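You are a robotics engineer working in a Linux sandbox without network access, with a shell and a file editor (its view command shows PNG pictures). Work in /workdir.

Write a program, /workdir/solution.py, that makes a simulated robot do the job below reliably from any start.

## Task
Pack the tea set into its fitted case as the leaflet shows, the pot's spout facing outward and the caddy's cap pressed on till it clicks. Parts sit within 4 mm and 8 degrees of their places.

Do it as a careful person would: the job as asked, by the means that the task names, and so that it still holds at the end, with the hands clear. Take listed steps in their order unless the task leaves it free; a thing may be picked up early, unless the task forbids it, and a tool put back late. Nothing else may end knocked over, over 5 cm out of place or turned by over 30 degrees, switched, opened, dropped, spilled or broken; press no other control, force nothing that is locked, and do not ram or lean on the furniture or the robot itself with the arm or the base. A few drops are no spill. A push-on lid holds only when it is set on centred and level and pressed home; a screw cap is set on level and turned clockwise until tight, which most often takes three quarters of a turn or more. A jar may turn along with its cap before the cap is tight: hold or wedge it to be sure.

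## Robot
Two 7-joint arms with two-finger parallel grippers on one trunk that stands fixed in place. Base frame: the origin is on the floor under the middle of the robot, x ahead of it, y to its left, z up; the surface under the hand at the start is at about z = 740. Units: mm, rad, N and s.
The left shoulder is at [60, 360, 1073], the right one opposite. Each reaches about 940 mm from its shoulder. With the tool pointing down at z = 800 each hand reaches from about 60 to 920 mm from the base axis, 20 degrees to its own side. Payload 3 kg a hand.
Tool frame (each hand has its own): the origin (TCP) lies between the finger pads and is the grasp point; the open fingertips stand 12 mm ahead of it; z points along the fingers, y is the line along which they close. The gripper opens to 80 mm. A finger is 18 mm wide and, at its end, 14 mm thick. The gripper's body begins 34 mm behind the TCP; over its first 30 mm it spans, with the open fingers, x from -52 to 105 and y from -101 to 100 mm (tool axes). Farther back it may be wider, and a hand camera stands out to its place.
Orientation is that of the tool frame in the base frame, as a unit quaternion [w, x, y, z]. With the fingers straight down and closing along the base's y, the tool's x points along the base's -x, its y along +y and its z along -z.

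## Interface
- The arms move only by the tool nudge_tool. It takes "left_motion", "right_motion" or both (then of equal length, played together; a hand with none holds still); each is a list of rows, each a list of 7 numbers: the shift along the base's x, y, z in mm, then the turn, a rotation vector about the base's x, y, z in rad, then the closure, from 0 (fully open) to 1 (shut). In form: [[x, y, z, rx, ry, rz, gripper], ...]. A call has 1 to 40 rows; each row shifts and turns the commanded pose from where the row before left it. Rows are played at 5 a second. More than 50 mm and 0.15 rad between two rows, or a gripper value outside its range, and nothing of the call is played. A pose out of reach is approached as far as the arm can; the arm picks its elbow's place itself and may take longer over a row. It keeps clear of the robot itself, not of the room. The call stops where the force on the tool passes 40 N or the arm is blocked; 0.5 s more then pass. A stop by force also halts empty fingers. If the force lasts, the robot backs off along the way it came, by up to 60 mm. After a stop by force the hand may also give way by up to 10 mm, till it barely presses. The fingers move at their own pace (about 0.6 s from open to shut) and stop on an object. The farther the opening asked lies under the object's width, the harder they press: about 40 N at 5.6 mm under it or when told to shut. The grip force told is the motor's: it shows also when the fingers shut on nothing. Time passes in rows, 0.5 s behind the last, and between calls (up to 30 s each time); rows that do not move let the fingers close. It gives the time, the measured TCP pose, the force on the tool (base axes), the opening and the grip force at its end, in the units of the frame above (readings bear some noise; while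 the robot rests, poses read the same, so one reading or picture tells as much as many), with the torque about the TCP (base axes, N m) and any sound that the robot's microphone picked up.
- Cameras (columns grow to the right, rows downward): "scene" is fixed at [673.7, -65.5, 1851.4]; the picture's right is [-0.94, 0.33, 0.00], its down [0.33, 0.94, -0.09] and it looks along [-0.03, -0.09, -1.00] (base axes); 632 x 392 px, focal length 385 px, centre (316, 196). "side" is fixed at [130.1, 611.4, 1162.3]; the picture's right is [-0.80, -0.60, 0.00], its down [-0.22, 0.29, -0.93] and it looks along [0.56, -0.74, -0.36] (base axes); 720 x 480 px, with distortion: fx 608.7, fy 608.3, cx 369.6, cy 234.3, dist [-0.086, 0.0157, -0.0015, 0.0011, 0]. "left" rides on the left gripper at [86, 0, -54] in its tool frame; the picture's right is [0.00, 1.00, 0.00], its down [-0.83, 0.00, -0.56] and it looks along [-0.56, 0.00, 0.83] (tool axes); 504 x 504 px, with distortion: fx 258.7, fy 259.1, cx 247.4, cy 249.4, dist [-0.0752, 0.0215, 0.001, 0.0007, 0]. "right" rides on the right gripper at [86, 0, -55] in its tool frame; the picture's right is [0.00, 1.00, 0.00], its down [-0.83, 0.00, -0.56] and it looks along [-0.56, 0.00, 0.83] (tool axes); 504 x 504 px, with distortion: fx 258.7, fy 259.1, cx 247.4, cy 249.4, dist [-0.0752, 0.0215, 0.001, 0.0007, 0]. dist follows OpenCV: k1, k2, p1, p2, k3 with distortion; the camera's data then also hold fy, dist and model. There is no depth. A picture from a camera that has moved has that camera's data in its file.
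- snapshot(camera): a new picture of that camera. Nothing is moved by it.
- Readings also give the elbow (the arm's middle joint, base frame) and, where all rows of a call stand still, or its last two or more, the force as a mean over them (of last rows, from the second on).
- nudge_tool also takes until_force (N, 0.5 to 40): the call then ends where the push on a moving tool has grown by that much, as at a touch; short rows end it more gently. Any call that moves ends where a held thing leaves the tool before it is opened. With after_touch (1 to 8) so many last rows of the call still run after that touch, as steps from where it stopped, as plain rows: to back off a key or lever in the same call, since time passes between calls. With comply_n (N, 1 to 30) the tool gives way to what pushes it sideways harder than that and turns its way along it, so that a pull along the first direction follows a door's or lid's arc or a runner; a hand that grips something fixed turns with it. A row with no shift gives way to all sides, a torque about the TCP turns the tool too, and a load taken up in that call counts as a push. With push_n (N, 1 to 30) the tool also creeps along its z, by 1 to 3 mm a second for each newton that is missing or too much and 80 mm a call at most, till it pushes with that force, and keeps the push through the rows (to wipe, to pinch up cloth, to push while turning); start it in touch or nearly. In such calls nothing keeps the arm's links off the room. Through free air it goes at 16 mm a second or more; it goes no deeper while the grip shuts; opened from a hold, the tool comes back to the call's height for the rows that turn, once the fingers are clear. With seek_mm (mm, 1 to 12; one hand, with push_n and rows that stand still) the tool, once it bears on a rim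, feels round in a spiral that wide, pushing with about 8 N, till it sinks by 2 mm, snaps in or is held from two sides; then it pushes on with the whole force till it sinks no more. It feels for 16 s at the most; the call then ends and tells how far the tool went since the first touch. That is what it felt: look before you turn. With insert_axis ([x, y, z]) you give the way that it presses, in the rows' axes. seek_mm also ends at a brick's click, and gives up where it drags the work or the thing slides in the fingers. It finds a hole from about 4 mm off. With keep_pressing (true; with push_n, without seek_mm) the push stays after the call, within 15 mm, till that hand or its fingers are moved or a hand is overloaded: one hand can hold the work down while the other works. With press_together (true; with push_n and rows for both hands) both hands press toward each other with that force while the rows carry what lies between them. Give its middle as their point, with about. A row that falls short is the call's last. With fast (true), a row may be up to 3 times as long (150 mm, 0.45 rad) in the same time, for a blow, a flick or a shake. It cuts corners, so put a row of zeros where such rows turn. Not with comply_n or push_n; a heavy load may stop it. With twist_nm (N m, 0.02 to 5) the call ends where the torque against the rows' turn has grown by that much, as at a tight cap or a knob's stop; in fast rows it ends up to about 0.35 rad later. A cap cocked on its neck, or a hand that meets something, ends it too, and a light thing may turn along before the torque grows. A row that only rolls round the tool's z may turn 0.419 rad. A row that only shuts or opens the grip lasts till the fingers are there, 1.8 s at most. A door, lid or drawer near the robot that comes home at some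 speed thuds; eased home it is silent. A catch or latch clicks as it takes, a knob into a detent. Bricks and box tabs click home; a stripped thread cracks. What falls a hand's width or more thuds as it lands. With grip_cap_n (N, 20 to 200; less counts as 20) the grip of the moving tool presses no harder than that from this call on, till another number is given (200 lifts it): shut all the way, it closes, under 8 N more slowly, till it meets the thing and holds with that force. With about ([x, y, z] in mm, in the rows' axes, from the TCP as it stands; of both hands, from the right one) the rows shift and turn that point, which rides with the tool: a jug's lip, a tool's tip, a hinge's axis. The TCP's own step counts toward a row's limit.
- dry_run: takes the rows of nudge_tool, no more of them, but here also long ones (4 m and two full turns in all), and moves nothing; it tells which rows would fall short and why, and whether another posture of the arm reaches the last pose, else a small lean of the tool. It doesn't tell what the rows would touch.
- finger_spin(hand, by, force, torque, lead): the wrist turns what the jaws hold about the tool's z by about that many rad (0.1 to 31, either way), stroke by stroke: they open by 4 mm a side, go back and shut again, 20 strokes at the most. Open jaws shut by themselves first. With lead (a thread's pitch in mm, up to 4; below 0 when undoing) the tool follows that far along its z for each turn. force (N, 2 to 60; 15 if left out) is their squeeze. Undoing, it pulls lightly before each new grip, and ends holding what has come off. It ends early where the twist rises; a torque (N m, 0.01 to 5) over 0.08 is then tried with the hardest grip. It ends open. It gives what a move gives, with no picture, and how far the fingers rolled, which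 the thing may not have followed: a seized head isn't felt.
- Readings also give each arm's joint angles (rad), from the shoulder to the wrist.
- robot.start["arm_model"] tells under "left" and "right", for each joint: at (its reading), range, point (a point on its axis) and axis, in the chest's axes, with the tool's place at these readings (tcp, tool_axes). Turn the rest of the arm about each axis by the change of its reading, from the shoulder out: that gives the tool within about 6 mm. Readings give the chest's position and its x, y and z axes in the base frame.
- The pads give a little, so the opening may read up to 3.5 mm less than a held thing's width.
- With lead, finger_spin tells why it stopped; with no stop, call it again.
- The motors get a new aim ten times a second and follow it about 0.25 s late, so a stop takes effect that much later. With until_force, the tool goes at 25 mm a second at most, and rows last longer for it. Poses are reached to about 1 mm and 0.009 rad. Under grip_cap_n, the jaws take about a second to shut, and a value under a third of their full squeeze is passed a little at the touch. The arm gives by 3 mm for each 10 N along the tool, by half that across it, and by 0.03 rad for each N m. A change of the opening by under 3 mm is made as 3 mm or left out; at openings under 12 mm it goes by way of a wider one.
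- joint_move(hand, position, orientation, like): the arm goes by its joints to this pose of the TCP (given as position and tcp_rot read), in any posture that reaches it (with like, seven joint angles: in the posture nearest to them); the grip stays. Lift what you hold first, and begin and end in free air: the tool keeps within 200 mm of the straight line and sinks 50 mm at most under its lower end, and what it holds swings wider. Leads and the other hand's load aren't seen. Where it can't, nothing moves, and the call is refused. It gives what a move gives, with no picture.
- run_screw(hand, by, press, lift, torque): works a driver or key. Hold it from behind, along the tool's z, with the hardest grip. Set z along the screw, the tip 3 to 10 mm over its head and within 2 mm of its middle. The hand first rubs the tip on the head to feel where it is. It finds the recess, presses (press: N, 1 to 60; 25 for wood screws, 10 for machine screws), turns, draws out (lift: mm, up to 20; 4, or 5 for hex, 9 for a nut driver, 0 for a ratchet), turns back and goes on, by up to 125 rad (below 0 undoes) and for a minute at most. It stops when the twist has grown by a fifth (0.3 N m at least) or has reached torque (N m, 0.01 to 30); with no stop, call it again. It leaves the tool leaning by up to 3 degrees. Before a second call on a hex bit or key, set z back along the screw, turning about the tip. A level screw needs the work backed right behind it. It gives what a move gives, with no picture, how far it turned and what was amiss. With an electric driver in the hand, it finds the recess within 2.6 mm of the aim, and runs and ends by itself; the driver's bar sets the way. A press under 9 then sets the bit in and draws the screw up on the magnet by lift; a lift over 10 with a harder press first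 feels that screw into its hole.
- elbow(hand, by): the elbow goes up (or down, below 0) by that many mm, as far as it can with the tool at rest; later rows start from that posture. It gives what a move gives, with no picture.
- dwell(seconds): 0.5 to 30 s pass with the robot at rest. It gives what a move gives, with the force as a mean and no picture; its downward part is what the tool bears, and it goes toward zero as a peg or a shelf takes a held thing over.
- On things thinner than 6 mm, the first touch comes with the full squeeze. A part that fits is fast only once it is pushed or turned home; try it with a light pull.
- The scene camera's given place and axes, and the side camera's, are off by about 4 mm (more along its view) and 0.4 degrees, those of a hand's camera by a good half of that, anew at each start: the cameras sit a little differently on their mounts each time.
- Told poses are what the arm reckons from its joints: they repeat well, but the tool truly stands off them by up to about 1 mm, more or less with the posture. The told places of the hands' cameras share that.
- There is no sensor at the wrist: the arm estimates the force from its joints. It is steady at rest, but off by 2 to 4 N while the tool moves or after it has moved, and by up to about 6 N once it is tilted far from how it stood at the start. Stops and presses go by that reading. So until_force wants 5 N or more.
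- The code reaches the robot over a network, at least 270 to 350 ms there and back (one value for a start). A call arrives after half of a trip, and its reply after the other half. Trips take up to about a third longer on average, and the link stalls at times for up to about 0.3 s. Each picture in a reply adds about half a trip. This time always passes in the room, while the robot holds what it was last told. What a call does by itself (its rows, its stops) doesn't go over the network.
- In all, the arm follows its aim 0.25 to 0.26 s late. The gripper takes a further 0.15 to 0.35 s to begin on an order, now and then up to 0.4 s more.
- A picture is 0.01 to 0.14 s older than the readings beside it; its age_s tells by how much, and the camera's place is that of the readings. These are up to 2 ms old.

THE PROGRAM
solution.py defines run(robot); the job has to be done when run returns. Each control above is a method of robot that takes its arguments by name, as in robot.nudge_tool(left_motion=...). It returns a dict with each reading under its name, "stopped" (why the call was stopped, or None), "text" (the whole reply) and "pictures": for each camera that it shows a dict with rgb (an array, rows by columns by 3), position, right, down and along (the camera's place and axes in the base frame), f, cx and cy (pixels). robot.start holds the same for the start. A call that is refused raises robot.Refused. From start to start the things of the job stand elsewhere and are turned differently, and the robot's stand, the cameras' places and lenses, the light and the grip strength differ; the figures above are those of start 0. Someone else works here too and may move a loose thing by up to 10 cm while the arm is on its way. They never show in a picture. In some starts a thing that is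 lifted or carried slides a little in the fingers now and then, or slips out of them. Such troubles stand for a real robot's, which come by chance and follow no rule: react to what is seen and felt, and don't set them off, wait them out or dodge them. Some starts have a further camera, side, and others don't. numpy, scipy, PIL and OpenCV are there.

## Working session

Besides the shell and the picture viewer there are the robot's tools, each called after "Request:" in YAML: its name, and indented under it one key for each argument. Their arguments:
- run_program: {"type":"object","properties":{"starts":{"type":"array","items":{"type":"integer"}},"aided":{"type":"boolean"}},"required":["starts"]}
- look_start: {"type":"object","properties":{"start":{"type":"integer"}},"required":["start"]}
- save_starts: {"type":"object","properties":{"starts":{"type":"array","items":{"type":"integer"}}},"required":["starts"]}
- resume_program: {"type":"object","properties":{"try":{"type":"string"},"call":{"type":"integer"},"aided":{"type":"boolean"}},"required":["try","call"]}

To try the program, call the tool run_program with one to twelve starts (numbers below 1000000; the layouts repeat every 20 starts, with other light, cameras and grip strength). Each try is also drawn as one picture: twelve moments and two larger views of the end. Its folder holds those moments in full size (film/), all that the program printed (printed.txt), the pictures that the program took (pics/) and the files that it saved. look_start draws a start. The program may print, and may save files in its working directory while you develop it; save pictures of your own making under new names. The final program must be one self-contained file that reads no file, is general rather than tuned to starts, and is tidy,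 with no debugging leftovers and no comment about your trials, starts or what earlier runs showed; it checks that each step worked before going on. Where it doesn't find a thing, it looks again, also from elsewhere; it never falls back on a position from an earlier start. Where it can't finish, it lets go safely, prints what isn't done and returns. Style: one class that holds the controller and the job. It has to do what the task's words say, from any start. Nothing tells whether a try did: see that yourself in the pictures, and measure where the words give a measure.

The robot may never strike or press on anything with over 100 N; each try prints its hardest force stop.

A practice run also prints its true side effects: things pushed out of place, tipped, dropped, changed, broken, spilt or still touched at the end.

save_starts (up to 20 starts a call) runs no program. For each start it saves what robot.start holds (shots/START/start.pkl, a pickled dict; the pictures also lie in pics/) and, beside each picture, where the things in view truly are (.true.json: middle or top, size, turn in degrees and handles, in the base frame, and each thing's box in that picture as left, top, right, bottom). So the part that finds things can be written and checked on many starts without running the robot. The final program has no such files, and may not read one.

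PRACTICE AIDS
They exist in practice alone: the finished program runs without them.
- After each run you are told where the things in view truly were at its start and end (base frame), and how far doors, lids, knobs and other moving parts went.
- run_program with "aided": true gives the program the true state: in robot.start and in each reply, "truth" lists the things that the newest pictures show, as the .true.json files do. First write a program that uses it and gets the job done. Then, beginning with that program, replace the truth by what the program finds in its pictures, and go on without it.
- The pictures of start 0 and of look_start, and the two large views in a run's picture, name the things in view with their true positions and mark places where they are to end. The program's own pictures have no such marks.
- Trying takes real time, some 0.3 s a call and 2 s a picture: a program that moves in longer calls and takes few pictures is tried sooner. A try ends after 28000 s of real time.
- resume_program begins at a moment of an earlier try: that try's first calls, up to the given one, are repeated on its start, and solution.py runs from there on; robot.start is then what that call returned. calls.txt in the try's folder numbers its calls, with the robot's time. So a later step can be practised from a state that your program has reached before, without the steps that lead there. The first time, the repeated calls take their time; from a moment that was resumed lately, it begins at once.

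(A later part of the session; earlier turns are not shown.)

```bash
cd /workdir && cat src/p1.py src/p2.py
```

```text
"""Packs the tea set into its fitted case in the order of the leaflet.

Lengths are in mm and poses are 4 x 4 matrices in the base frame. The parts and the case are found by
fitting their shapes to the edges in the hand cameras' pictures.
"""
from functools import cache
from itertools import product
from types import SimpleNamespace as Record

import cv2
import numpy as np
from scipy.spatial import cKDTree
from scipy.spatial.transform import Rotation

X, Y, Z = np.eye(3)


# ---------------------------------------------------------------- poses

def pose(position=(0, 0, 0), rotation=None):
    matrix = np.eye(4)
    matrix[:3, 3] = position
    if rotation is not None:
        matrix[:3, :3] = rotation
    return matrix


def turn(axis, degrees):
    return Rotation.from_rotvec(np.radians(degrees) * np.asarray(axis, float)).as_matrix()


def carry(frame, points):
    return np.asarray(points, float) @ frame[:3, :3].T + frame[:3, 3]


def inverse(frame):
    return pose(-frame[:3, :3].T @ frame[:3, 3], frame[:3, :3].T)


def twisted(frame, twist):
    """The frame shifted by twist[:3] and turned about its own origin by twist[3:]."""
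    return pose(frame[:3, 3] + twist[:3], Rotation.from_rotvec(twist[3:]).as_matrix() @ frame[:3, :3])


def raised(frame, height):
    return pose(height * Z) @ frame


def twist_between(start, end):
    return np.r_[end[:3, 3] - start[:3, 3], Rotation.from_matrix(end[:3, :3] @ start[:3, :3].T).as_rotvec()]


def unit(vectors):
    return vectors / (np.linalg.norm(vectors, axis=-1, keepdims=True) + 1e-12)


def angle_between(a, b):
    return np.degrees(np.arccos(np.clip(unit(a) @ unit(b), -1, 1)))


# ---------------------------------------------------------------- shapes

def ring(radius, count=40):
    angles = np.arange(count) * 2 * np.pi / count
    return radius * np.c_[np.cos(angles), np.sin(angles)]


def oblong(half_x, half_y):
    return np.array([(1, 1), (-1, 1), (-1, -1), (1, -1)]) * np.array([half_x, half_y], float)


def rounded(half_x, half_y, radius):
    arc = np.radians([0, 22.5, 45, 67.5, 90])
    return np.vstack([np.array([sx * (half_x - radius), sy * (half_y - radius)])
                      + radius * np.c_[np.cos(arc + k * np.pi / 2), np.sin(arc + k * np.pi / 2)]
                      for k, (sx, sy) in enumerate([(1, 1), (-1, 1), (-1, -1), (1, -1)])])


def stack(levels):
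    """Rings and paints from (outline, height, paint of the band that follows)."""
    return (np.array([np.c_[outline, np.full(len(outline), z)] for outline, z, _ in levels]),
            [paint for _, _, paint in levels[:-1]])


def lathe(profile):
    return stack([(ring(r), z, paint) for r, z, paint in profile])


def bar(sections):
    """A bar along x from (x, cross-section in y and z, paint of the stretch that follows)."""
    ends = [(x, 0 * outline + outline.mean(0), paint) for x, outline, paint in (sections[0], sections[-1])]
    rings, paints = stack([(outline, x, paint) for x, outline, paint in ends[:1] + sections + ends[1:]])
    return np.roll(rings, 1, 2), paints


def tube(path, paint):
    """A round tube in the xz plane from (x, z, radius)."""
    path = np.array(path, float)
    centres = np.c_[path[:, 0], np.zeros(len(path)), path[:, 1]]
    across = np.cross(unit(np.gradient(centres, axis=0)), Y)
    circle = ring(1, 12)
    rings = centres[:, None] + path[:, 2, None, None] * (circle[:, :1] * Y + circle[:, 1:] * across[:, None])
    ends = np.repeat(centres[[0, -1], None], 12, 1)
    return np.concatenate([ends[:1], rings, ends[1:]]), [paint] * (len(path) + 1)


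def subdivide(starts, ends, step):
    """Points along segments, with their directions, lengths and segment numbers."""
    lengths = np.linalg.norm(ends - starts, axis=1)
    counts = np.ceil(lengths / step - 0.01).astype(int)
    owner = np.repeat(np.arange(len(starts)), counts)
    share = (np.arange(len(owner)) - (np.cumsum(counts) - counts)[owner] + 0.5) / counts[owner]
    points = starts[owner] + share[:, None] * (ends - starts)[owner]
    return points, unit(ends - starts)[owner], lengths[owner] / counts[owner], owner


def solid(*pieces):
    """Triangles, surface samples and edge samples of lofted pieces."""
    triangles, edges, skin = [], [], []
    for rings, paints in pieces:
        after = np.roll(rings, -1, 1)
        a, b, c, d = rings[:-1], after[:-1], after[1:], rings[1:]
        areas = np.cross(c - a, d - b) / 2
        normals = unit(areas)
        paints = np.repeat(np.array(paints)[:, None], rings.shape[1], 1)
        triangles += [np.stack(corners, 2).reshape(-1, 3, 3) for corners in ((a, b, c), (a, c, d))]
        for start, end, one, other, painted in (
                (rings[1:-1], after[1:-1], normals[:-1], normals[1:], paints[:-1] != paints[1:]),
                (a, d, np.roll(normals, 1, 1), normals, np.zeros(paints.shape, bool))):
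            points, tangents, lengths, owner = subdivide(start.reshape(-1, 3), end.reshape(-1, 3), 4.0)
            one, other = one.reshape(-1, 3)[owner], other.reshape(-1, 3)[owner]
            crease = np.sum(one * other, 1) < np.cos(np.radians(50))
            edges.append((points, tangents, lengths, one, other, np.maximum(painted.ravel()[owner], 0.4 * crease)))
        near, _, _, face = subdivide(a.reshape(-1, 3), d.reshape(-1, 3), 4.0)
        far = near + (b - a + c - d).reshape(-1, 3)[face] / 2
        points, _, _, row = subdivide(near, far, 4.0)
        skin.append((points, normals.reshape(-1, 3)[face][row], paints.ravel()[face][row]))
    triangles = np.concatenate(triangles)
    facing = np.cross(triangles[:, 1] - triangles[:, 0], triangles[:, 2] - triangles[:, 0])
    keep = np.linalg.norm(facing, axis=1) > 1e-6
    shape = Record(triangles=triangles[keep], facing=facing[keep])
    shape.points, shape.tangents, shape.lengths, shape.one, shape.other, shape.marked = map(np.concatenate, zip(*edges))
    shape.skin, shape.normals, shape.paints = map(np.concatenate, zip(*skin))
    shape.tree = cKDTree(shape.skin)
    shape.corners = np.unique(shape.triangles.reshape(-1, 3).round(2), axis=0)
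    shape.middle = (shape.corners.min(0) + shape.corners.max(0)) / 2
    shape.radius = np.linalg.norm(shape.corners - shape.middle, axis=1).max()
    return shape


def hidden(shape, eye, points):
    """Which points the shape hides from the eye (all in the shape's frame)."""
    corners = shape.triangles - eye
    depth = np.einsum('ij,ij->i', corners[:, 0], shape.facing)
    corners, facing, depth = corners[depth < 0], shape.facing[depth < 0], depth[depth < 0]
    rays = points - eye
    inside = (rays * (1 - 1.0 / np.linalg.norm(rays, axis=1, keepdims=True))) @ facing.T < depth
    for k in range(3):
        inside &= rays @ np.cross(corners[:, k], corners[:, (k + 1) % 3]).T <= 0
    return inside.any(1)


def outline(shape, eye):
    """Numbers and weights of the edge samples that show from the eye (in the shape's frame)."""
    rays = eye - shape.points
    one, other = np.einsum('ij,ij->i', rays, shape.one) > 0, np.einsum('ij,ij->i', rays, shape.other) > 0
    weights = np.where(one != other, 1.0, shape.marked * one)
    shown = np.flatnonzero(weights)
    shown = shown[~hidden(shape, eye, shape.points[shown] + 0.3 * unit(shape.one[shown] + shape.other[shown]))]
    spans = np.linalg.norm(np.cross(shape.tangents[shown], unit(rays[shown])), axis=1) * shape.lengths[shown]
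    return shown, weights[shown] * spans


# ---------------------------------------------------------------- the tea set

TABLE_HEIGHT = 740.0
TRAY_THICKNESS = 9.0
CASE_HEIGHT = 38.0


def jug_shape():
    lip = 4.3 * np.clip(1 - np.abs((np.arange(40) * 9 + 180) % 360 - 180) / 30, 0, 1)[:, None] ** 1.5 * ring(1)
    return solid(stack([(ring(0), 0, 'green'), (ring(17.9), 0, 'green'), (ring(23.2), 43.5, 'green'),
                        (ring(25) + lip, 58, 'green'), (ring(22.7) + lip, 58, 'green'), (ring(21.2), 43.5, 'green'),
                        (ring(16.5), 4.5, 'shade'), (ring(0), 4.5, 'shade')]))


def tongs_shape():
    arm = [(-60, 1.35, 1.35), (-46.5, 2.15, 2.15), (-12, 5.1, 1.5), (45, 6.3, 1.6), (60, 4.5, 1.5)]
    shape = solid(*[bar([(x, oblong(half, 7.5) + (side * y, 7.5), 'cane') for x, y, half in arm]) for side in (-1, 1)])
    sides = np.where(shape.normals[:, 1] * shape.skin[:, 1] < 0, 'cleft', 'brass')
    shape.paints = np.where(np.abs(shape.normals[:, 1]) > 0.5, sides, 'cane')
    return shape


def brush_shape():
    sections = [(-55, 5.5, 6, 'bamboo'), (-52, 7, 7.5, 'bamboo'), (16, 7, 7.5, 'bamboo'), (18, 6.4, 6.4, 'brass'),
                (25.3, 6.4, 6.4, 'bristle'), (54.5, 6.2, 6.2, 'bristle')]
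    return solid(bar([(x, rounded(wide, high, 2.6) + (0, 7.5), paint) for x, wide, high, paint in sections]))


SHAPES = {
    'pot': solid(
        lathe([(0, 0, 'clay'), (26, 0, 'clay'), (29.3, 4, 'clay'), (29.4, 45, 'clay'), (27.6, 51.6, 'clay'),
               (17.4, 52, 'clay'), (17.3, 49, 'shade'), (26, 44, 'shade'), (0, 4, 'shade')]),
        tube([(28, 18.5, 4.5), (37, 23, 4.2), (45.5, 33.5, 3.6), (53.5, 42, 3)], 'clay'),
        tube([(-28, 42.6, 3), (-38.3, 45.5, 3), (-46.5, 41.5, 3), (-47.8, 29.5, 3), (-40.6, 20, 3), (-28, 15.2, 3)],
             'clay')),
    'jug': jug_shape(),
    'caddy': solid(lathe([(0, 0, 'blue'), (22, 0, 'blue'), (22, 48, 'brass'), (21.2, 50.5, 'brass'),
                          (19, 60, 'brass'), (18.2, 60, 'shade'), (19.5, 43, 'shade'), (0, 43, 'shade')])),
    'cap': solid(lathe([(0, 13, 'blue'), (20, 13, 'blue'), (21, 0, 'blue'), (22.3, 0, 'blue'), (22.3, 13.6, 'blue'),
                        (21.3, 15.2, 'blue'), (0, 15.2, 'blue')])),
    'sieve': solid(lathe([(0, 0, 'steel'), (15, 0, 'steel'), (21.5, 13, 'bamboo'), (27, 13, 'bamboo'),
                          (27, 22, 'bamboo'), (22.4, 22, 'bamboo'), (19.6, 12, 'steel'), (14.2, 1.2, 'steel'),
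                          (0, 1.2, 'steel')])),
    'infuser': solid(lathe([(0, 0, 'steel'), (15.3, 0, 'steel'), (16.3, 29.5, 'steel'), (20.5, 29.5, 'steel'),
                            (20.5, 38.3, 'steel'), (16.8, 38.3, 'steel'), (14.2, 2, 'steel'), (0, 2, 'steel')])),
    'lid': solid(lathe([(0, 0, 'clay'), (14.5, 0, 'clay'), (14.5, 7, 'clay'), (21, 7, 'clay'), (21, 9, 'clay'),
                        (5.6, 12.6, 'clay'), (6.4, 22.4, 'clay'), (3.8, 23.7, 'clay'), (0, 24.2, 'clay')])),
    'cup': solid(lathe([(0, 0, 'green'), (14.5, 0, 'green'), (25, 36, 'glaze'), (23.8, 36, 'glaze'),
                        (14.7, 2.5, 'glaze'), (0, 2.5, 'glaze')])),
    'saucer': solid(
        stack([(rounded(0, 0, 0), 0, 'bamboo'), (rounded(25, 25, 6.5), 0, 'bamboo'),
               (rounded(25, 25, 6.5), 8, 'bamboo'), (rounded(0, 0, 0), 8, 'bamboo')]),
        lathe([(19.1, 7.9, 'bamboo'), (19.1, 8.1, 'bamboo'), (17.5, 8.1, 'bamboo'), (17.5, 7.9, 'bamboo')])),
    'tongs': tongs_shape(),
    'brush': brush_shape(),
}

ROUND = 360


def traits(hold, reach, rests, symmetry=ROUND, azimuths=range(0, 360, 15), lookalikes=((0, 180),)):
    """What the finder and the hands need to know of a kind of part.

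    hold: the height at which the pads take it; reach: how far the fingertips pass that point;
    rests: the tilts at which it lies still; symmetry: how many turns about its z leave it as it was;
    azimuths: the sides from which it can be taken; lookalikes: (yaw, roll) of poses that look much the same.
    """
    return Record(hold=hold, reach=reach, rests=rests, symmetry=symmetry, azimuths=azimuths, lookalikes=lookalikes)


ACROSS_SPOUT = [side + off for side in (0, 180) for off in (0, -15, 15, -30, 30)]
KINDS = {
    'cup': traits(36, 6.5, (0, 74, 180)),
    'jug': traits(57, 9, (0, 83, 180), 1, ACROSS_SPOUT, [(yaw, 0) for yaw in range(20, 360, 20)] + [(0, 180)]),
    'lid': traits(20, 5, (0, 137)),
    'pot': traits(41, 6, (0, 90, -90, 180), 1, ACROSS_SPOUT, [(180, 0), (0, 180), (180, 180)]),
    'cap': traits(8, 5, (0, 180)),
    'caddy': traits(43, 7, (0, 90, 180)),
    'saucer': traits(5, 2, (0,), 4, (0, 90, 180, 270), ()),
    'sieve': traits(18, 3.5, (0, 180)),
    'brush': traits(12, 3, (0,), 1, (0, 180), [(180, 0)]),
    'infuser': traits(34.5, 3.5, (0, 82, 180)),
    'tongs': traits(12, 3, (0, 90), 1, (0, 180), [(180, 0), (0, 90), (180, 90)]),
}

# The case's frame lies in the middle of the foam's top, the pot's pocket at +x and +y.
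CASE_OUTLINE = oblong(102, 150)
FOAM_OUTLINE = oblong(97.1, 145.1)
POCKETS = [ring(30.5) + (52, 75), oblong(6.5, 56) + (52, 76), ring(22.5) + (52, -28), ring(22.9) + (52, -100),
           ring(23.5) + (-19.2, 102), ring(23.5) + (-19.2, 36),
           oblong(26, 26) + (-19.2, -68), oblong(11.9, 48) + (-19.2, -68),
           oblong(9, 61) + (-76.2, 68), oblong(18, 15) + (-76.2, 68),
           oblong(8, 56) + (-76.2, -70), oblong(18, 15) + (-76.2, -70)]
TRAY_OUTLINE = oblong(128.5, 418)
LEAFLET_OUTLINE = oblong(155, 210)
LEAFLET_SLOPE = 60


def step(kind, place, seat, depth, yaw=0, onto=None):
    """A part's place in the case's frame: x and y, the height of its foot and how deep it is let in.

    A part that goes onto another is placed from that one's foot; onto is that one's number in STEPS.
    """
    return Record(kind=kind, frame=pose((*place, seat), turn(Z, yaw)), depth=depth, onto=onto)


STEPS = [step('caddy', (52, -100), -27, 27), step('jug', (52, -28), -27, 27, -90), step('pot', (52, 75), -27, 27, 90),
         step('sieve', (0, 0), 45, 13, onto=1), step('infuser', (0, 0), 22.3, 29.5, onto=2),
         step('lid', (0, 0), 31, 7, onto=4), step('cap', (0, 0), 47, 13, onto=0),
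         step('cup', (-19.2, 102), -27, 27), step('cup', (-19.2, 36), -27, 27),
         step('cup', (0, 0), 8, 28, onto=7), step('cup', (0, 0), 8, 28, onto=8),
         *[step('saucer', (-19.2, -68), -depth, depth) for depth in (27, 19, 11, 3)],
         step('tongs', (-76.2, 68), -11.5, 11.5, -90), step('brush', (-76.2, -70), -11.5, 11.5, -90)]


def depth_in(polygon, points):
    """How far the points lie inside a convex, anticlockwise polygon (below 0: outside)."""
    inward = unit(np.roll(polygon, -1, 0) - polygon)[:, ::-1] * [-1, 1]
    return (points[:, :2] @ inward.T - np.sum(polygon * inward, 1)).min(1)


def depth_in_pockets(points):
    return np.max([depth_in(pocket, points) for pocket in POCKETS], 0)


def plate(border, holes, paint, step):
    """A flat, level shape with holes."""
    corners = [np.c_[polygon, np.zeros(len(polygon))] for polygon in [border] + holes]
    points, tangents, lengths, _ = subdivide(np.vstack(corners), np.vstack([np.roll(c, -1, 0) for c in corners]), 4.0)
    skin = np.array(list(product(*[np.arange(-half + 1, half, step) for half in border[0]], [0.0])))
    for hole in holes:
        keep = depth_in(hole, points) < 0.5
        points, tangents, lengths, skin = points[keep], tangents[keep], lengths[keep], skin[depth_in(hole, skin) < 0]
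    up = np.tile(Z, (len(points), 1))
    return Record(triangles=np.zeros((0, 3, 3)), facing=np.zeros((0, 3)), points=points, tangents=tangents,
                  lengths=lengths, one=up, other=up, marked=np.ones(len(points)), skin=skin,
                  normals=np.tile(Z, (len(skin), 1)), paints=np.full(len(skin), paint), corners=corners[0],
                  middle=np.zeros(3), radius=np.linalg.norm(border[0]))


CASE = plate(FOAM_OUTLINE, POCKETS, 'foam', 4.0)
TRAY = plate(TRAY_OUTLINE, [], 'tray', 7.0)
LEAFLET = plate(LEAFLET_OUTLINE, [], 'paper', 10.0)
```

```bash
cd /workdir && cat src/p5.py src/dev.py
```

```text
# ---------------------------------------------------------------- planning

SIDES = {'left': 1, 'right': -1}
SHOULDER = np.array([60.0, 360.0])
DOWN = np.diag([-1.0, 1.0, -1.0])
CAMERA_LEAN = 34.2
LONGEST_REACH = 800.0
WIDEST_TWIST = 140.0
PITCHES = (0, -20, 20, -30, 30, -38, 38, -46, 46, -54, 54, -62, 62)
RELEASE = 4.5


def from_shoulder(hand, point):
    return point[:2] - SHOULDER * [1, SIDES[hand]]


def heading_of(hand, tool):
    """The tool's turn about the vertical, and how far that is from the middle of the wrist's range."""
    ahead, aside = from_shoulder(hand, tool[:3, 3])
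    middle = np.degrees(np.arctan2(aside, ahead)) - 45 * SIDES[hand]
    _, _, z, w = Rotation.from_matrix(tool[:3, :3] @ DOWN).as_quat()
    twist = (np.degrees(2 * np.arctan2(z, w)) - middle + 180) % 360 - 180
    return middle + twist, twist


def path(hand, start, end, stride, swing=0.12):
    """Tool poses along a straight line, turning the way round that the wrist allows."""
    def state(tool):
        heading = heading_of(hand, tool)[0]
        lean = Rotation.from_matrix(turn(Z, -heading) @ tool[:3, :3] @ DOWN).as_rotvec()
        return np.r_[tool[:3, 3], np.radians(heading), lean]

    first, change = state(start), state(end) - state(start)
    count = max(np.linalg.norm(change[:3]) / stride, (abs(change[3]) + np.linalg.norm(change[4:])) / swing, 1)
    states = first + np.linspace(0, 1, int(np.ceil(count - 1e-6)) + 1)[1:, None] * change
    return [pose(each[:3], turn(Z, np.degrees(each[3])) @ Rotation.from_rotvec(each[4:]).as_matrix() @ DOWN)
            for each in states]


def looking(camera, tilt, heading, mount):
    """The tool pose that puts its camera at a place, with its view tilted from straight down."""
    rotation = turn(Z, heading) @ turn(Y, CAMERA_LEAN - tilt) @ DOWN
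    return pose(camera - rotation @ mount[:3, 3], rotation)


def strain(hand, tool):
    """How awkward a pose is for the arm; infinite where it is out of reach."""
    distance = np.linalg.norm(from_shoulder(hand, carry(tool, -230 * Z)))
    twist, lean = abs(heading_of(hand, tool)[1]), angle_between(tool[:3, 2], -Z)
    if not 200 < distance < LONGEST_REACH or twist > WIDEST_TWIST or lean > 66:
        return np.inf
    return (max(distance - 640, 0) / 110) ** 2 + (twist / 130) ** 2 + lean / 25


def walls(border, heights):
    corners = np.c_[border, np.zeros(len(border))]
    points = subdivide(corners, np.roll(corners, -1, 0), 4.0)[0]
    return np.vstack([points + height * Z for height in heights])


def obstacles(bench, parts):
    """Points on everything that stands on the table."""
    case = np.vstack([CASE.skin, CASE.points, walls(CASE_OUTLINE, range(0, -int(CASE_HEIGHT), -6))])
    clouds = [carry(bench.case, case), carry(bench.leaflet, LEAFLET.skin)]
    return np.vstack(clouds + [carry(part.frame, SHAPES[part.kind].skin[::2]) for part in parts])


def clearance(tool, boxes, cloud):
    """The least distance, up to 20, between the points and boxes that ride with the tool."""
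    local, least = carry(inverse(tool), cloud), 20.0
    local = local[np.all((local > boxes[:, 0].min(0) - least) & (local < boxes[:, 1].max(0) + least), 1)]
    for low, high in boxes:
        outside = np.maximum(low - local, local - high)
        outside = outside[(outside[:, 0] < least) & (outside[:, 1] < least) & (outside[:, 2] < least)]
        distances = np.linalg.norm(np.maximum(outside, 0), axis=1) + np.minimum(outside.max(1, initial=-99), 0)
        least = distances.min(initial=least)
    return least


def headroom(tool, boxes, bench):
    """The least height of the boxes over the table and the tray."""
    corners = carry(tool, box_corners(boxes))
    return np.min(corners[:, 2] - floor(bench, corners))


def crowding(tool, boxes, cloud, bench, least):
    """How tight a pose is for the hand; infinite where it has less room than the least."""
    height = headroom(tool, boxes, bench) - angle_between(tool[:3, 2], -Z) / 25
    room = clearance(tool, boxes, cloud) if height > 1 else -1
    return 6 / (room + 1) + 2 / height if room > least else np.inf


def route(hand, start, end, boxes, cloud, bench, stride):
    """Poses that lead up from the start and across to over the end, as low as the way is clear."""
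    for height in np.arange(max(start[2, 3], end[2, 3]), 1200, 12):
        first, last = raised(start, height - start[2, 3]), raised(end, height - end[2, 3])
        if all(headroom(tool, boxes, bench) > 12 and clearance(tool, boxes, cloud) > 12
               for tool in [first] + path(hand, first, last, 25, 0.2)):
            return path(hand, start, first, stride / 2) + [first] + path(hand, first, last, stride)
    raise RuntimeError('no clear way for the hand')


@cache
def grips(kind):
    """Ways to hold a kind of part: the tool's pose in the part's frame and the width between the pads."""
    shape, kept = SHAPES[kind], []
    for azimuth, pitch, deeper in product(KINDS[kind].azimuths, PITCHES, (0, 4)):
        rotation = turn(Z, azimuth) @ turn(Y, pitch) @ DOWN
        tool = pose(KINDS[kind].hold * Z + (KINDS[kind].reach + deeper - FINGERTIP) * rotation[:, 2], rotation)
        local = carry(inverse(tool), np.vstack([shape.skin, shape.corners]))
        width = 2 * np.abs(local[(np.abs(local[:, 0]) < 9) & (np.abs(local[:, 2] - 1.5) < 10.5), 1]).max()
        if clearance(tool, hand_boxes(width + 6, width + 6), shape.skin) > 2:
            kept.append(Record(tool=tool, width=width, azimuth=azimuth, pitch=pitch, deeper=deeper,
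                               cost=(4 - deeper) / 8 + (abs((azimuth + 90) % 180 - 90) / 60 if kind in ('pot', 'jug') else 0)))
    return kept


def levelled(part):
    """The part's frame; a round part's is spun about its axis till its y lies level."""
    if KINDS[part.kind].symmetry != ROUND or tilt_of(part.frame) < 3:
        return part.frame
    return part.frame @ pose(rotation=turn(Z, np.degrees(np.arctan2(part.frame[2, 1], part.frame[2, 0]))))


def squared(grip, planned):
    """A part's pose in the hand after the pads have centred it and turned it square to themselves."""
    across = grip[:3, :3] @ planned[:3, 1]
    rotation = turn(unit(np.cross(across, Y)), angle_between(across, Y)) @ grip[:3, :3]
    return pose(carry(grip, planned[:3, 3]) * [1, 0, 1] - rotation @ planned[:3, 3], rotation)


def pick_options(part, cloud, bench):
    """The grips for which there is room round the part, with the hand, the opening and the cost of each."""
    for grip in grips(part.kind):
        tool = part.frame @ grip.tool
        hands = [hand for hand in SIDES if strain(hand, tool) < np.inf]
        if hands and abs(tool[2, 1]) < 0.45:
            for play, fear in ((16, 0), (9, 1.5)):
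                opening = min(grip.width + play, FULL_GAP)
                boxes = hand_boxes(grip.width, opening)
                cost = crowding(tool, boxes, cloud, bench, 2)
                if cost < np.inf and clearance(raised(tool, 22), boxes, cloud) > 2:
                    cost += grip.cost + fear + 6 * abs(tool[2, 1])
                    yield from (Record(hand=hand, grip=grip, pick=tool, opening=opening, cost=cost + strain(hand, tool))
                                for hand in hands)
                    break


def letting_go(tool, width, cloud, bench):
    """The least height over a pose at which the fingers have room to open, and its cost."""
    for drop in (0, 1.5, 3, 4.5):
        cost = crowding(raised(tool, drop), hand_boxes(width - 1, width + RELEASE), cloud, bench, 0.3)
        if cost < np.inf:
            return drop, min(cost, 3) + drop / 2
    return 0, np.inf


def plans(picks, goals, cloud, bench):
    """Picks paired with the goals that their grips allow, the best first; goals(grip) gives (frame, cost)."""
    costs, paired = {}, []
    for pick in picks:
        for goal, extra in goals(pick.grip):
            tool = goal @ pick.grip.tool
            key = (pick.hand, *np.round(tool[:3].ravel(), 2))
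            if key not in costs:
                costs[key] = strain(pick.hand, tool)
                if costs[key] < np.inf:
                    costs[key] += letting_go(tool, pick.grip.width, cloud, bench)[1]
            if costs[key] < np.inf:
                swing = abs(heading_of(pick.hand, tool)[0] - heading_of(pick.hand, pick.pick)[0]) / 300
                paired.append(Record(**{**vars(pick), 'cost': pick.cost + costs[key] + extra + swing}, goal=goal, place=tool, direct=True))
    return sorted(paired, key=lambda plan: plan.cost)


def spins(kind, goal, count=24):
    """The goal in each of up to count turns about its own z that leave the part as it was."""
    count = min(KINDS[kind].symmetry, count)
    return [goal @ pose(rotation=turn(Z, 360 * k / count)) for k in range(count)]


def free_spots(part, goal, cloud, bench):
    """A few level, open places to set a part down on its way to a goal, each with its cost."""
    spots = spots_round(bench, bench.tray[:2, 3] - (55, 0), (162, 486))
    radius = np.linalg.norm(SHAPES[part.kind].corners[:, :2], axis=1).max()
    room = cKDTree(cloud[:, :2]).query(spots[:, :2])[0] - radius
    reach = np.linalg.norm([from_shoulder(hand, goal[:3, 3]) for hand in SIDES], axis=1)
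    taker = list(SIDES)[np.argmin(reach)]
    chosen = []
    for spot, free in zip(spots, room):
        level = abs(depth_in(TRAY_OUTLINE, carry(inverse(bench.tray), [spot]))[0]) > radius + 5
        if free > 18 and level and depth_in_case(bench, [spot])[0] < 0:
            far = max(np.linalg.norm(from_shoulder(taker, spot)) - 660, 0)
            chosen.append((spot, 40 / min(free, 60) + (far / 50) ** 2 + np.linalg.norm(spot - middle_of(part)) / 250))
    return sorted(chosen, key=lambda each: each[1])[:6]


def set_down_goals(kind, spots, tilt, grip):
    """Poses of a part at the spots, tilted about the line along which the grip closes, with their costs."""
    for (spot, cost), yaw, side in product(spots, range(0, 360, 45), {-tilt, tilt}):
        rotation = turn(Z, yaw) @ turn(Y, side) @ turn(Z, -grip.azimuth)
        yield pose(spot - Z * (SHAPES[kind].corners @ rotation[2]).min(), rotation), cost




# ==== dev only
import pickle, time, traceback, builtins, sys
np.set_printoptions(precision=1, suppress=True, linewidth=200)
LOG = open('log.txt', 'w'); SHOTS = []; STATE = Record(me=None, truth=None, calls=0)
def note(*a): builtins.print('%6.1f' % (STATE.me.reading['time_s'] if STATE.me else 0), *a, file=LOG, flush=True)
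def print(*a): note('PRINT', *a); builtins.print(*a)
def tw(t): return t * [1, 1, 1, 57.3, 57.3, 57.3]
def pf(f): return '%s t%.1f y%.0f' % (f[:3, 3], tilt_of(f), np.degrees(np.arctan2(f[1, 0], f[0, 0])))
class Spy:
    def __init__(s, r): s.r = r; s.start = r.start
    def __getattr__(s, name):
        def call(**k):
            out = getattr(s.r, name)(**k); STATE.calls += 1
            if out.get('truth'): STATE.truth = out['truth']
            if name == 'dry_run' and 'short' in out['text']: note('   dry', out['text'][:150])
            if name in ('nudge_tool', 'dwell'):
                h = 'left' if 'left_motion' in k else 'right'
                extra = [l for l in out['text'].split('\n') if l and not l.startswith(('left_', 'right_', 'chest', 'time_s', 'truth')) and 'joints allow' not in l and 'stops so far' not in l]
                if out['stopped'] or extra: note('   stop', STATE.calls, h, out['stopped'], out[h + '_position'], out[h + '_wrist_force'], 'gap', out[h + '_finger_gap'], [e[:160] for e in extra if str(out['stopped'])[:20] not in e])
            return out
        return call
def truth_of(kind, frame):
    if not STATE.truth: return ''
    m = carry(frame, SHAPES[kind].middle * Z); T = [t for t in STATE.truth if t['name'].endswith(kind)]
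    if not T: return ''
    t = min(T, key=lambda t: np.linalg.norm(m - t['centre'])); return '| truth d%s t%s y%s' % (m - t['centre'], t['tilt'], t['yaw'])
def wrap(name, after=None, before=None):
    f = getattr(TeaSetPacker, name)
    def g(self, *a, **k):
        STATE.me = self
        if before: before(self, *a)
        r = f(self, *a, **k)
        if after: after(self, r, *a)
        return r
    setattr(TeaSetPacker, name, g)
def keep(self, v, hand, pic):
    SHOTS.append(dict(pic={**pic, 'rgb': cv2.imencode('.png', pic['rgb'])[1]}, tool=v.tool, camera=v.camera, gap=self.gap(hand), foam=v.foam, t=self.reading['time_s'], hand=hand, call=STATE.calls,
        parts=[(p.kind, p.frame) for p in self.packed + self.loose], load=self.load and (self.load.kind, self.load.grip), bench=self.bench and dict(vars(self.bench)), packed=len(self.packed), truth=STATE.truth))
    v.n = len(SHOTS) - 1
wrap('view_of', keep)
wrap('search_table', lambda s, r, v: note('found', ' '.join('%s%.2f' % (p.kind[:3], p.support.score) for p in s.loose if hasattr(p, 'support')), 'missing', s.missing()))
wrap('find_missing', lambda s, r, n: note('refound', [(p.kind, pf(p.frame), round(float(p.support.score), 2), truth_of(p.kind, p.frame)) for p in s.loose[-1:] if hasattr(p, 'support')], s.missing()))
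wrap('choose', lambda s, p, *a: note('plan', len(s.packed), p.part.kind, p.hand, 'direct' if p.direct else 'RELAY %s' % p.goal[:3, 3], 'c%.1f' % p.cost, 'pitch', p.grip.pitch, 'deep', p.grip.deeper, 'open %.0f' % p.opening, 'head %.0f %.0f' % (heading_of(p.hand, p.pick)[0], heading_of(p.hand, p.place)[0]), 'call', STATE.calls))
wrap('study', lambda s, r, p, v: note('  study #%d' % v[-1].n, pf(p.frame), 's%.2f' % support(SHAPES[p.kind], p.frame, v[-1:], s.blockers(p)).score, truth_of(p.kind, p.frame)))
def b_load(s, v): STATE.grip = s.load.grip
wrap('track_load', lambda s, r, v: note('  load #%d' % v.n, tw(twist_between(STATE.grip, s.load.grip)), 'e%.2f' % support(SHAPES[s.load.kind], v.tool @ s.load.grip, [v]).edges, 'gap', s.gap(s.load.hand), 'err', tw(twist_between(v.tool, s.tool_for(s.goal())))), b_load)
def b_case(s, v): STATE.case = s.bench.case
wrap('track_case', lambda s, r, v: note('  case #%d' % v[0].n, r, tw(twist_between(STATE.case, s.bench.case))), b_case)
wrap('let_go', None, lambda s, p: note('  release', tw(twist_between(s.tool_for(s.goal()), s.tool(s.load.hand))), s.reading[s.load.hand + '_wrist_force'], 'call', STATE.calls))
wrap('accept', lambda s, r, h, p: note('PACKED', len(s.packed), p.kind, pf(inverse(s.bench.case) @ p.frame), truth_of(p.kind, p.frame), 'cpu %.0f' % time.process_time()))
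def run(robot):
    try:
        TeaSetPacker(Spy(robot)).run()
    except BaseException:
        note(traceback.format_exc()); raise
    finally:
        pickle.dump(SHOTS, open('shots.pkl', 'wb'))
```

```bash
cd /workdir && sed -n '151,400p' runs/008_start11/log.txt | cut -c1-200
```

```text
 739.6 plan 11 saucer right direct c6.7 pitch 0 deep 0 open 66 head 96 -0 call 358
 754.9   study #98 [ 494.9 -254.8  750.8] t0.0 y6 s0.88 | truth d[-0.1  0.2  1.8] t0 y-84.0
 754.9 plan 11 saucer right direct c6.9 pitch 0 deep 0 open 66 head 96 -0 call 363
 762.1   study #99 [ 494.7 -254.8  751.5] t0.0 y6 s0.84 | truth d[-0.3  0.2  2.5] t0 y-84.0
 767.3   study #100 [ 494.8 -254.6  751.5] t0.0 y6 s0.86 | truth d[-0.2  0.4  2.5] t0 y-84.0
 778.0   load #101 [-0.3  0.3  0.1  0.1  0.2 -0.2] e0.85 gap 48.8 err [  0.6  -0.2 -40.8  -0.2  -0.1  -0.2]
 778.0   case #101 True [ 0.3 -0.1  1.1 -0.1 -0.1  0.1]
 780.3   load #102 [ 0.1  0.1 -0.   0.1  0.2 -0. ] e0.85 gap 48.8 err [ -0.1  -0.1 -30.3  -0.2  -0.3  -0.2]
 780.3   case #102 True [-0.   0.1 -0.5 -0.   0.1 -0. ]
 780.3 PRINT Trying again: the saucer has slid too far to be put in.
 790.4   load #103 [ 0.1  0.  -0.1  0.   0.1  0. ] e0.87 gap 48.8 err [-59.  203.1  -6.1  -0.4  -0.   -0.2]
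 792.8    stop 383 right stopped in row 8 (right hand): the force on the tool changed by as much as was asked; the commanded pose now lies on the row's line, as far along as the tool got [613.1, -321.
 795.3   release [  59.4 -203.   -10.7    0.4    0.     0.2] [0.6, -1.3, 1.9] call 383
 800.5 plan 11 saucer right direct c6.5 pitch 0 deep 0 open 66 head 0 -0 call 387
 803.8   study #104 [ 613.3 -321.2  750.7] t0.0 y-90 s0.88 | truth d[ 0.3 -0.2  1.8] t0 y180.0
 803.8 plan 11 saucer right direct c6.6 pitch 0 deep 0 open 66 head -0 -0 call 390
 810.8   study #105 [ 613.2 -321.1  751.2] t0.0 y-90 s0.88 | truth d[ 0.2 -0.1  2.3] t0 y180.0
 816.1   study #106 [ 613.6 -321.1  751.1] t0.0 y-90 s0.82 | truth d[ 0.6 -0.1  2.2] t0 y180.0
 828.5   load #107 [-0.2  0.3  0.   0.1  0.2 -0.2] e0.85 gap 48.8 err [ -0.8  -0.4 -41.1  -0.1  -0.1  -0.6]
 828.5   case #107 True [ 0.3  0.1  0.3 -0.   0.  -0. ]
 831.1   load #108 [ 0.1  0.1 -0.1  0.1  0.1  0.1] e0.85 gap 48.8 err [  0.1  -0.1 -30.9  -0.1  -0.3  -0.1]
 831.1   case #108 True [-0.1  0.1 -0.2  0.  -0.   0. ]
 831.1 PRINT Trying again: the saucer has slid too far to be put in.
 841.7   load #109 [ 0.1  0.  -0.1  0.1  0.   0. ] e0.86 gap 48.8 err [-58.9 203.7  -8.4  -0.2  -0.   -0.3]
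 844.1    stop 411 right stopped in row 9 (right hand): the force on the tool changed by as much as was asked; the commanded pose now lies on the row's line, as far along as the tool got [611.5, -321.
 846.6   release [  59.2 -203.1  -11.     0.3    0.     0.3] [-1.2, -2.5, 2.4] call 411
 851.6 plan 11 saucer right direct c6.5 pitch 0 deep 0 open 66 head 0 -0 call 415
 854.8   study #110 [ 613.1 -321.1  750.6] t0.0 y-90 s0.89 | truth d[ 0.1 -0.1  1.6] t0 y-180.0
 854.8 plan 11 saucer right direct c6.6 pitch 0 deep 0 open 66 head 0 -0 call 418
 862.2   study #111 [ 613.  -321.   751.2] t0.0 y-90 s0.88 | truth d[0.  0.  2.3] t0 y-180.0
 867.4   study #112 [ 613.5 -321.   751.5] t0.0 y-90 s0.84 | truth d[0.5 0.  2.5] t0 y-180.0
 879.7   load #113 [-0.1  0.3  0.   0.1  0.2  0. ] e0.84 gap 48.8 err [ -0.8   0.2 -40.7  -0.4  -0.1  -0.4]
 879.7   case #113 True [-0.2 -0.1  0.2 -0.  -0.   0. ]
 882.3   load #114 [ 0.1  0.1 -0.1  0.1  0.1  0.1] e0.86 gap 48.8 err [ -0.5  -0.1 -30.7   0.3  -0.    0.2]
 882.3   case #114 True [ 0.3  0.1 -0.1  0.   0.  -0. ]
 882.3 PRINT Trying again: the saucer has slid too far to be put in.
 892.0   load #115 [ 0.   0.  -0.1  0.   0.1  0.2] e0.83 gap 48.8 err [192.1  25.   -0.1  -0.5  -0.4 -45.1]
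 894.3    stop 439 right stopped in row 9 (right hand): the force on the tool changed by as much as was asked; the commanded pose now lies on the row's line, as far along as the tool got [360.3, -143.
 897.0   release [-194.5  -24.1  -20.     0.1    0.3  -44.4] [-0.7, 0.3, 1.1] call 439
 902.1 plan 11 saucer right direct c6.7 pitch 0 deep 0 open 66 head 45 -0 call 443
 905.3   study #116 [ 361.5 -142.4  741.6] t0.0 y-45 s0.87 | truth d[0.5 0.6 1.7] t0 y-134.0
 905.3 plan 11 saucer right direct c6.7 pitch 0 deep 0 open 66 head 45 -0 call 446
 912.5   study #117 [ 361.2 -142.3  742.4] t0.0 y-45 s0.77 | truth d[0.2 0.7 2.4] t0 y-134.0
 917.7   study #118 [ 361.5 -141.7  742.3] t0.0 y-45 s0.79 | truth d[0.5 1.3 2.4] t0 y-134.0
 926.7   load #119 [-0.3  0.3  0.   0.1  0.2 -0.2] e0.85 gap 48.8 err [ -0.6   0.4 -40.1  -0.1  -0.6  -0.6]
 926.7   case #119 True [-0.3 -0.2  0.1 -0.   0.   0. ]
 929.2   load #120 [ 0.1  0.1 -0.   0.   0.2  0. ] e0.85 gap 48.8 err [ -0.4   0.1 -31.4   0.1  -0.2  -0.1]
 929.2   case #120 True [ 0.3  0.2  0.   0.   0.  -0. ]
 929.2 PRINT Trying again: the saucer has slid too far to be put in.
 939.9   load #121 [ 0.1  0.  -0.1  0.1  0.   0. ] e0.87 gap 48.8 err [-59.4 204.   -8.9  -0.4  -0.   -0.2]
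 945.2   release [  59.4 -204.6  -11.2    0.4   -0.     0.1] [0.0, -1.7, 6.3] call 466
 950.7 plan 11 saucer right direct c6.5 pitch 0 deep 0 open 66 head -0 -0 call 470
 954.4   study #122 [ 613.6 -322.8  750.6] t0.0 y-90 s0.89 | truth d[0.6 0.2 1.7] t0 y180.0
 954.4 plan 11 saucer right direct c6.6 pitch 0 deep 0 open 66 head -0 -0 call 473
 961.5   study #123 [ 613.4 -322.8  751.7] t0.0 y-90 s0.86 | truth d[0.4 0.2 2.8] t0 y180.0
 966.6   study #124 [ 613.8 -322.6  751.4] t0.0 y-90 s0.83 | truth d[0.8 0.4 2.4] t0 y180.0
 978.8   load #125 [-0.1  0.3 -0.   0.   0.2 -0. ] e0.86 gap 48.8 err [ -0.2   0.1 -40.9  -0.3  -0.3  -0.4]
 978.8   case #125 True [-0.  -0.1  0.1 -0.   0.  -0. ]
 981.3   load #126 [ 0.1  0.1 -0.1  0.   0.2  0. ] e0.86 gap 48.8 err [ -0.1  -0.1 -31.4  -0.1   0.    0.1]
 981.3   case #126 True [-0.   0.1 -0.1 -0.  -0.   0. ]
 987.3   release [-0.3  0.1  2.9 -0.3  0.2 -0.2] [-0.4, -0.6, 1.4] call 489
 994.5   case #127 True [-0.2 -0.1 -0.3 -0.   0.  -0. ]
 994.5 PACKED 12 saucer [-19.7 -67.9 -27.9] t0.8 y-90 | truth d[-0.5  0.3  2.5] t0 y-179.0 cpu 75
 994.5 plan 12 saucer right direct c4.0 pitch 0 deep 0 open 66 head 84 -0 call 495
1000.0   study #128 [495.1 155.  750.8] t0.0 y-6 s0.87 | truth d[ 0.1 -0.   1.8] t0 y-96.0
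1000.0 plan 12 saucer right direct c3.9 pitch 0 deep 0 open 66 head 84 -0 call 498
1007.2   study #129 [494.8 155.1 751.6] t0.0 y-6 s0.85 | truth d[-0.2  0.1  2.6] t0 y-96.0
1012.4   study #130 [494.7 155.6 751.3] t0.0 y-6 s0.90 | truth d[-0.3  0.6  2.4] t0 y-96.0
1025.1   load #131 [-0.2  0.4 -0.   0.   0.2  0.1] e0.87 gap 48.8 err [  0.7   0.6 -33.4  -0.3  -0.2   0.1]
1025.1   case #131 True [ 0.2 -0.2  0.2  0.  -0.  -0. ]
1027.6   load #132 [ 0.   0.1 -0.   0.   0.1  0. ] e0.85 gap 48.8 err [  0.1  -0.5 -23.2  -0.1   0.1   0. ]
1027.6   case #132 True [-0.   0.2  0.1  0.  -0.   0. ]
1029.8    stop 514 right stopped in row 15 (right hand): the force on the tool changed by as much as was asked; the commanded pose now lies on the row's line, as far along as the tool got [553.1, -118
1033.6   release [ 0.  -0.4 -1.3  0.2 -0.  -0. ] [-0.7, -2.1, 0.9] call 514
1040.8   case #133 True [ 0.  -0.2  0.  -0.   0.  -0. ]
1040.8 PACKED 13 saucer [-19.8 -68.4 -20. ] t0.4 y-90 | truth d[-0.4 -0.3  2.8] t0 y180.0 cpu 76
1046.7 plan 13 saucer left direct c3.9 pitch 0 deep 0 open 66 head -53 -0 call 521
1060.8   study #134 [521.3 324.3 750.4] t0.0 y37 s0.92 | truth d[0.3 0.3 1.4] t0 y127.0
1060.8 plan 13 saucer left direct c3.9 pitch 0 deep 0 open 66 head -53 -0 call 526
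1068.1   study #135 [521.3 324.2 750.3] t0.0 y37 s0.89 | truth d[0.3 0.2 1.4] t0 y127.0
1073.5   study #136 [521.7 323.9 750.5] t0.0 y37 s0.85 | truth d[ 0.7 -0.1  1.6] t0 y127.0
1086.2   load #137 [-0.3  0.6  0.1 -0.   0.2 -0.1] e0.86 gap 48.8 err [ -2.2  -0.3 -25.4   0.5  -0.4   0.7]
1086.2   case #137 True [-0.1  0.5 -1.2 -0.  -0.1 -0.1]
1088.8   load #138 [ 0.   0.2 -0.  -0.   0.1 -0. ] e0.86 gap 48.8 err [  0.1   0.1 -15.    0.1   0.1  -0.3]
1088.8   case #138 True [ 0.   0.1 -0.  -0.  -0.  -0. ]
1094.0   release [ 0.4 -0.7 -2.1  0.2  0.2  0. ] [0.6, 2.3, 4.5] call 542
1100.9   case #139 True [-0.1 -0.2 -0.3  0.   0.  -0. ]
1100.9 PACKED 14 saucer [-19.7 -68.3 -12.2] t0.2 y90 | truth d[-0.5  0.3  1.1] t0 y-180.0 cpu 76
1100.9 plan 14 saucer left direct c3.9 pitch 0 deep 0 open 66 head -2 -0 call 548
1105.5   study #140 [490.1 240.4 750.4] t0.0 y-2 s0.89 | truth d[0.1 0.4 1.4] t0 y-92.0
1105.5 plan 14 saucer left direct c3.9 pitch 0 deep 0 open 66 head -2 -0 call 551
1112.7   study #141 [490.2 240.6 750.7] t0.0 y-2 s0.89 | truth d[0.2 0.6 1.7] t0 y-92.0
1117.9   study #142 [490.8 240.4 750.5] t0.0 y-2 s0.88 | truth d[0.8 0.4 1.5] t0 y-92.0
1130.4   load #143 [-0.1  0.7  0.  -0.   0.2  0.2] e0.84 gap 48.8 err [ -0.7  -0.5 -16.5   0.1  -0.3   1. ]
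1130.4   case #143 True [ 0.1  0.   0.2 -0.  -0.   0. ]
1133.0   load #144 [ 0.1  0.2 -0.  -0.   0.  -0.1] e0.83 gap 48.8 err [ 0.1 -0.2 -6.8  0.1  0.  -0.1]
1133.0   case #144 True [-0.2  0.2 -0.2 -0.   0.  -0. ]
1137.4   release [ 0.7 -0.6 -1.9 -0.2 -0.2  0.2] [-0.2, 1.5, 5.6] call 567
1144.4   case #145 True [ 0.2 -0.1 -0.   0.1 -0.   0. ]
1144.4 PACKED 15 saucer [-19.7 -68.   -4.1] t0.4 y0 | truth d[-0.4  0.7  1.1] t0 y-90.0 cpu 77
1151.3 plan 15 tongs right direct c6.1 pitch 0 deep 0 open 30 head 90 90 call 574
1166.3   study #146 [ 514.9 -378.6  750.8] t0.0 y-90 s0.84 | truth d[-0.1  1.4  2.3] t0 y-90.0
1166.3 plan 15 tongs right direct c6.1 pitch 0 deep 0 open 30 head 90 90 call 579
1174.1   study #147 [ 514.7 -379.7  751.5] t0.0 y-90 s0.65 | truth d[-0.3  0.3  3. ] t0 y-90.0
1179.3   study #148 [ 514.8 -380.1  751.9] t0.0 y-90 s0.53 | truth d[-0.2 -0.1  3.4] t0 y-90.0
1190.8   load #149 [-0.2  0.4 -0.3  0.   0.1  0.4] e0.86 gap 12.6 err [  2.   -0.  -26.5  -0.2  -0.7   0.2]
1190.8   case #149 True [-0.5 -1.1  1.9  0.1  0.   0.1]
1193.3   load #150 [ 0.1  0.1 -0.2 -0.   0.1 -0.1] e0.86 gap 12.6 err [  0.1  -0.2 -15.9   0.1  -0.2   0.2]
1193.3   case #150 True [ 0.   0.4  0.3  0.1 -0.   0.1]
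1199.9   load #151 [ 0.1  0.  -0.1 -0.   0.1 -0.1] e0.86 gap 12.6 err [  0.2   0.2 -15.1   0.3   0.2  -0.3]
1199.9   case #151 True [-0.   0.1  0.1  0.1 -0.  -0. ]
1204.2   release [ 0.1 -0.2  2.9  0.1 -0.3 -0.2] [0.5, -0.8, 1.5] call 599
1211.2   case #152 True [ 0.4 -0.2 -0.4  0.   0.  -0. ]
1211.2 PACKED 16 tongs [-75.3  67.9 -10.6] t0.2 y-91 | truth d[ 0.2 -0.2  4.6] t0 y-91.0 cpu 78
1211.2 plan 16 brush right direct c5.6 pitch 0 deep 0 open 30 head 90 90 call 605
1217.3   study #153 [ 472.3 -379.5  750.6] t0.0 y-90 s0.82 | truth d[0.3 0.5 2.1] t0 y-90.0
1217.3 plan 16 brush right direct c5.7 pitch 0 deep 0 open 30 head 90 90 call 609
1224.9   study #154 [ 472.1 -379.6  751.4] t0.0 y-90 s0.76 | truth d[0.1 0.4 2.9] t0 y-90.0
1230.1   study #155 [ 471.8 -379.3  751.4] t0.0 y-90 s0.71 | truth d[-0.2  0.7  2.9] t0 y-90.0
1233.3    stop 618 right stopped in row 2 (right hand): the held thing left the tool; the commanded pose is now the measured one [469.8, -381.5, 787.8] [-0.5, 0.2, 0.9] gap 0.0 []
1234.3 PRINT Trying again: the brush slipped out of the fingers.
1248.0   case #156 True [ 0.9  0.5 -1.4 -0.   0.  -0. ]
1248.0 refound [('brush', '[ 470.1 -380.5  750.9] t0.0 y-90', 0.8, '| truth d[ 0.1 -0.5  2.4] t0 y-90.0')] []
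1248.0 plan 16 brush right direct c5.7 pitch 0 deep 0 open 30 head 90 90 call 628
1259.4   study #159 [ 469.7 -379.7  750.7] t0.0 y-90 s0.82 | truth d[-0.3  0.3  2.2] t0 y-90.0
1259.4 plan 16 brush right direct c5.7 pitch 0 deep 0 open 30 head 90 90 call 632
1266.6   study #160 [ 469.6 -379.7  751.5] t0.0 y-90 s0.79 | truth d[-0.4  0.3  3. ] t0 y-90.0
1271.9   study #161 [ 469.3 -379.5  751.1] t0.0 y-90 s0.71 | truth d[-0.7  0.5  2.6] t0 y-90.0
1280.6   load #162 [-0.2  0.4 -0.   0.  -0.1  0.6] e0.77 gap 12.9 err [ -0.8  -0.9 -24.9  -0.2  -0.1   0.5]
1280.6   case #162 True [-0.8 -0.1  1.3 -0.1 -0.  -0. ]
1283.0   load #163 [ 0.1  0.1 -0.   0.  -0.2 -0.1] e0.78 gap 12.9 err [  0.9   0.  -15.9  -0.3   0.3  -0.2]
1283.0   case #163 True [-0.3 -0.1 -0.1 -0.  -0.   0. ]
1287.4   release [ 0.6 -0.2  4.7 -0.   0.3  0.2] [1.0, -1.5, 2.1] call 647
1294.6   case #164 True [ 0.3 -0.3 -0.   0.1 -0.   0. ]
1294.6 PACKED 17 brush [-76.2 -68.9 -12.4] t0.3 y-89 | truth d[-0.8 -0.1  2.8] t0 y-90.0 cpu 80
1301.4 PRINT The tea set is packed.
```

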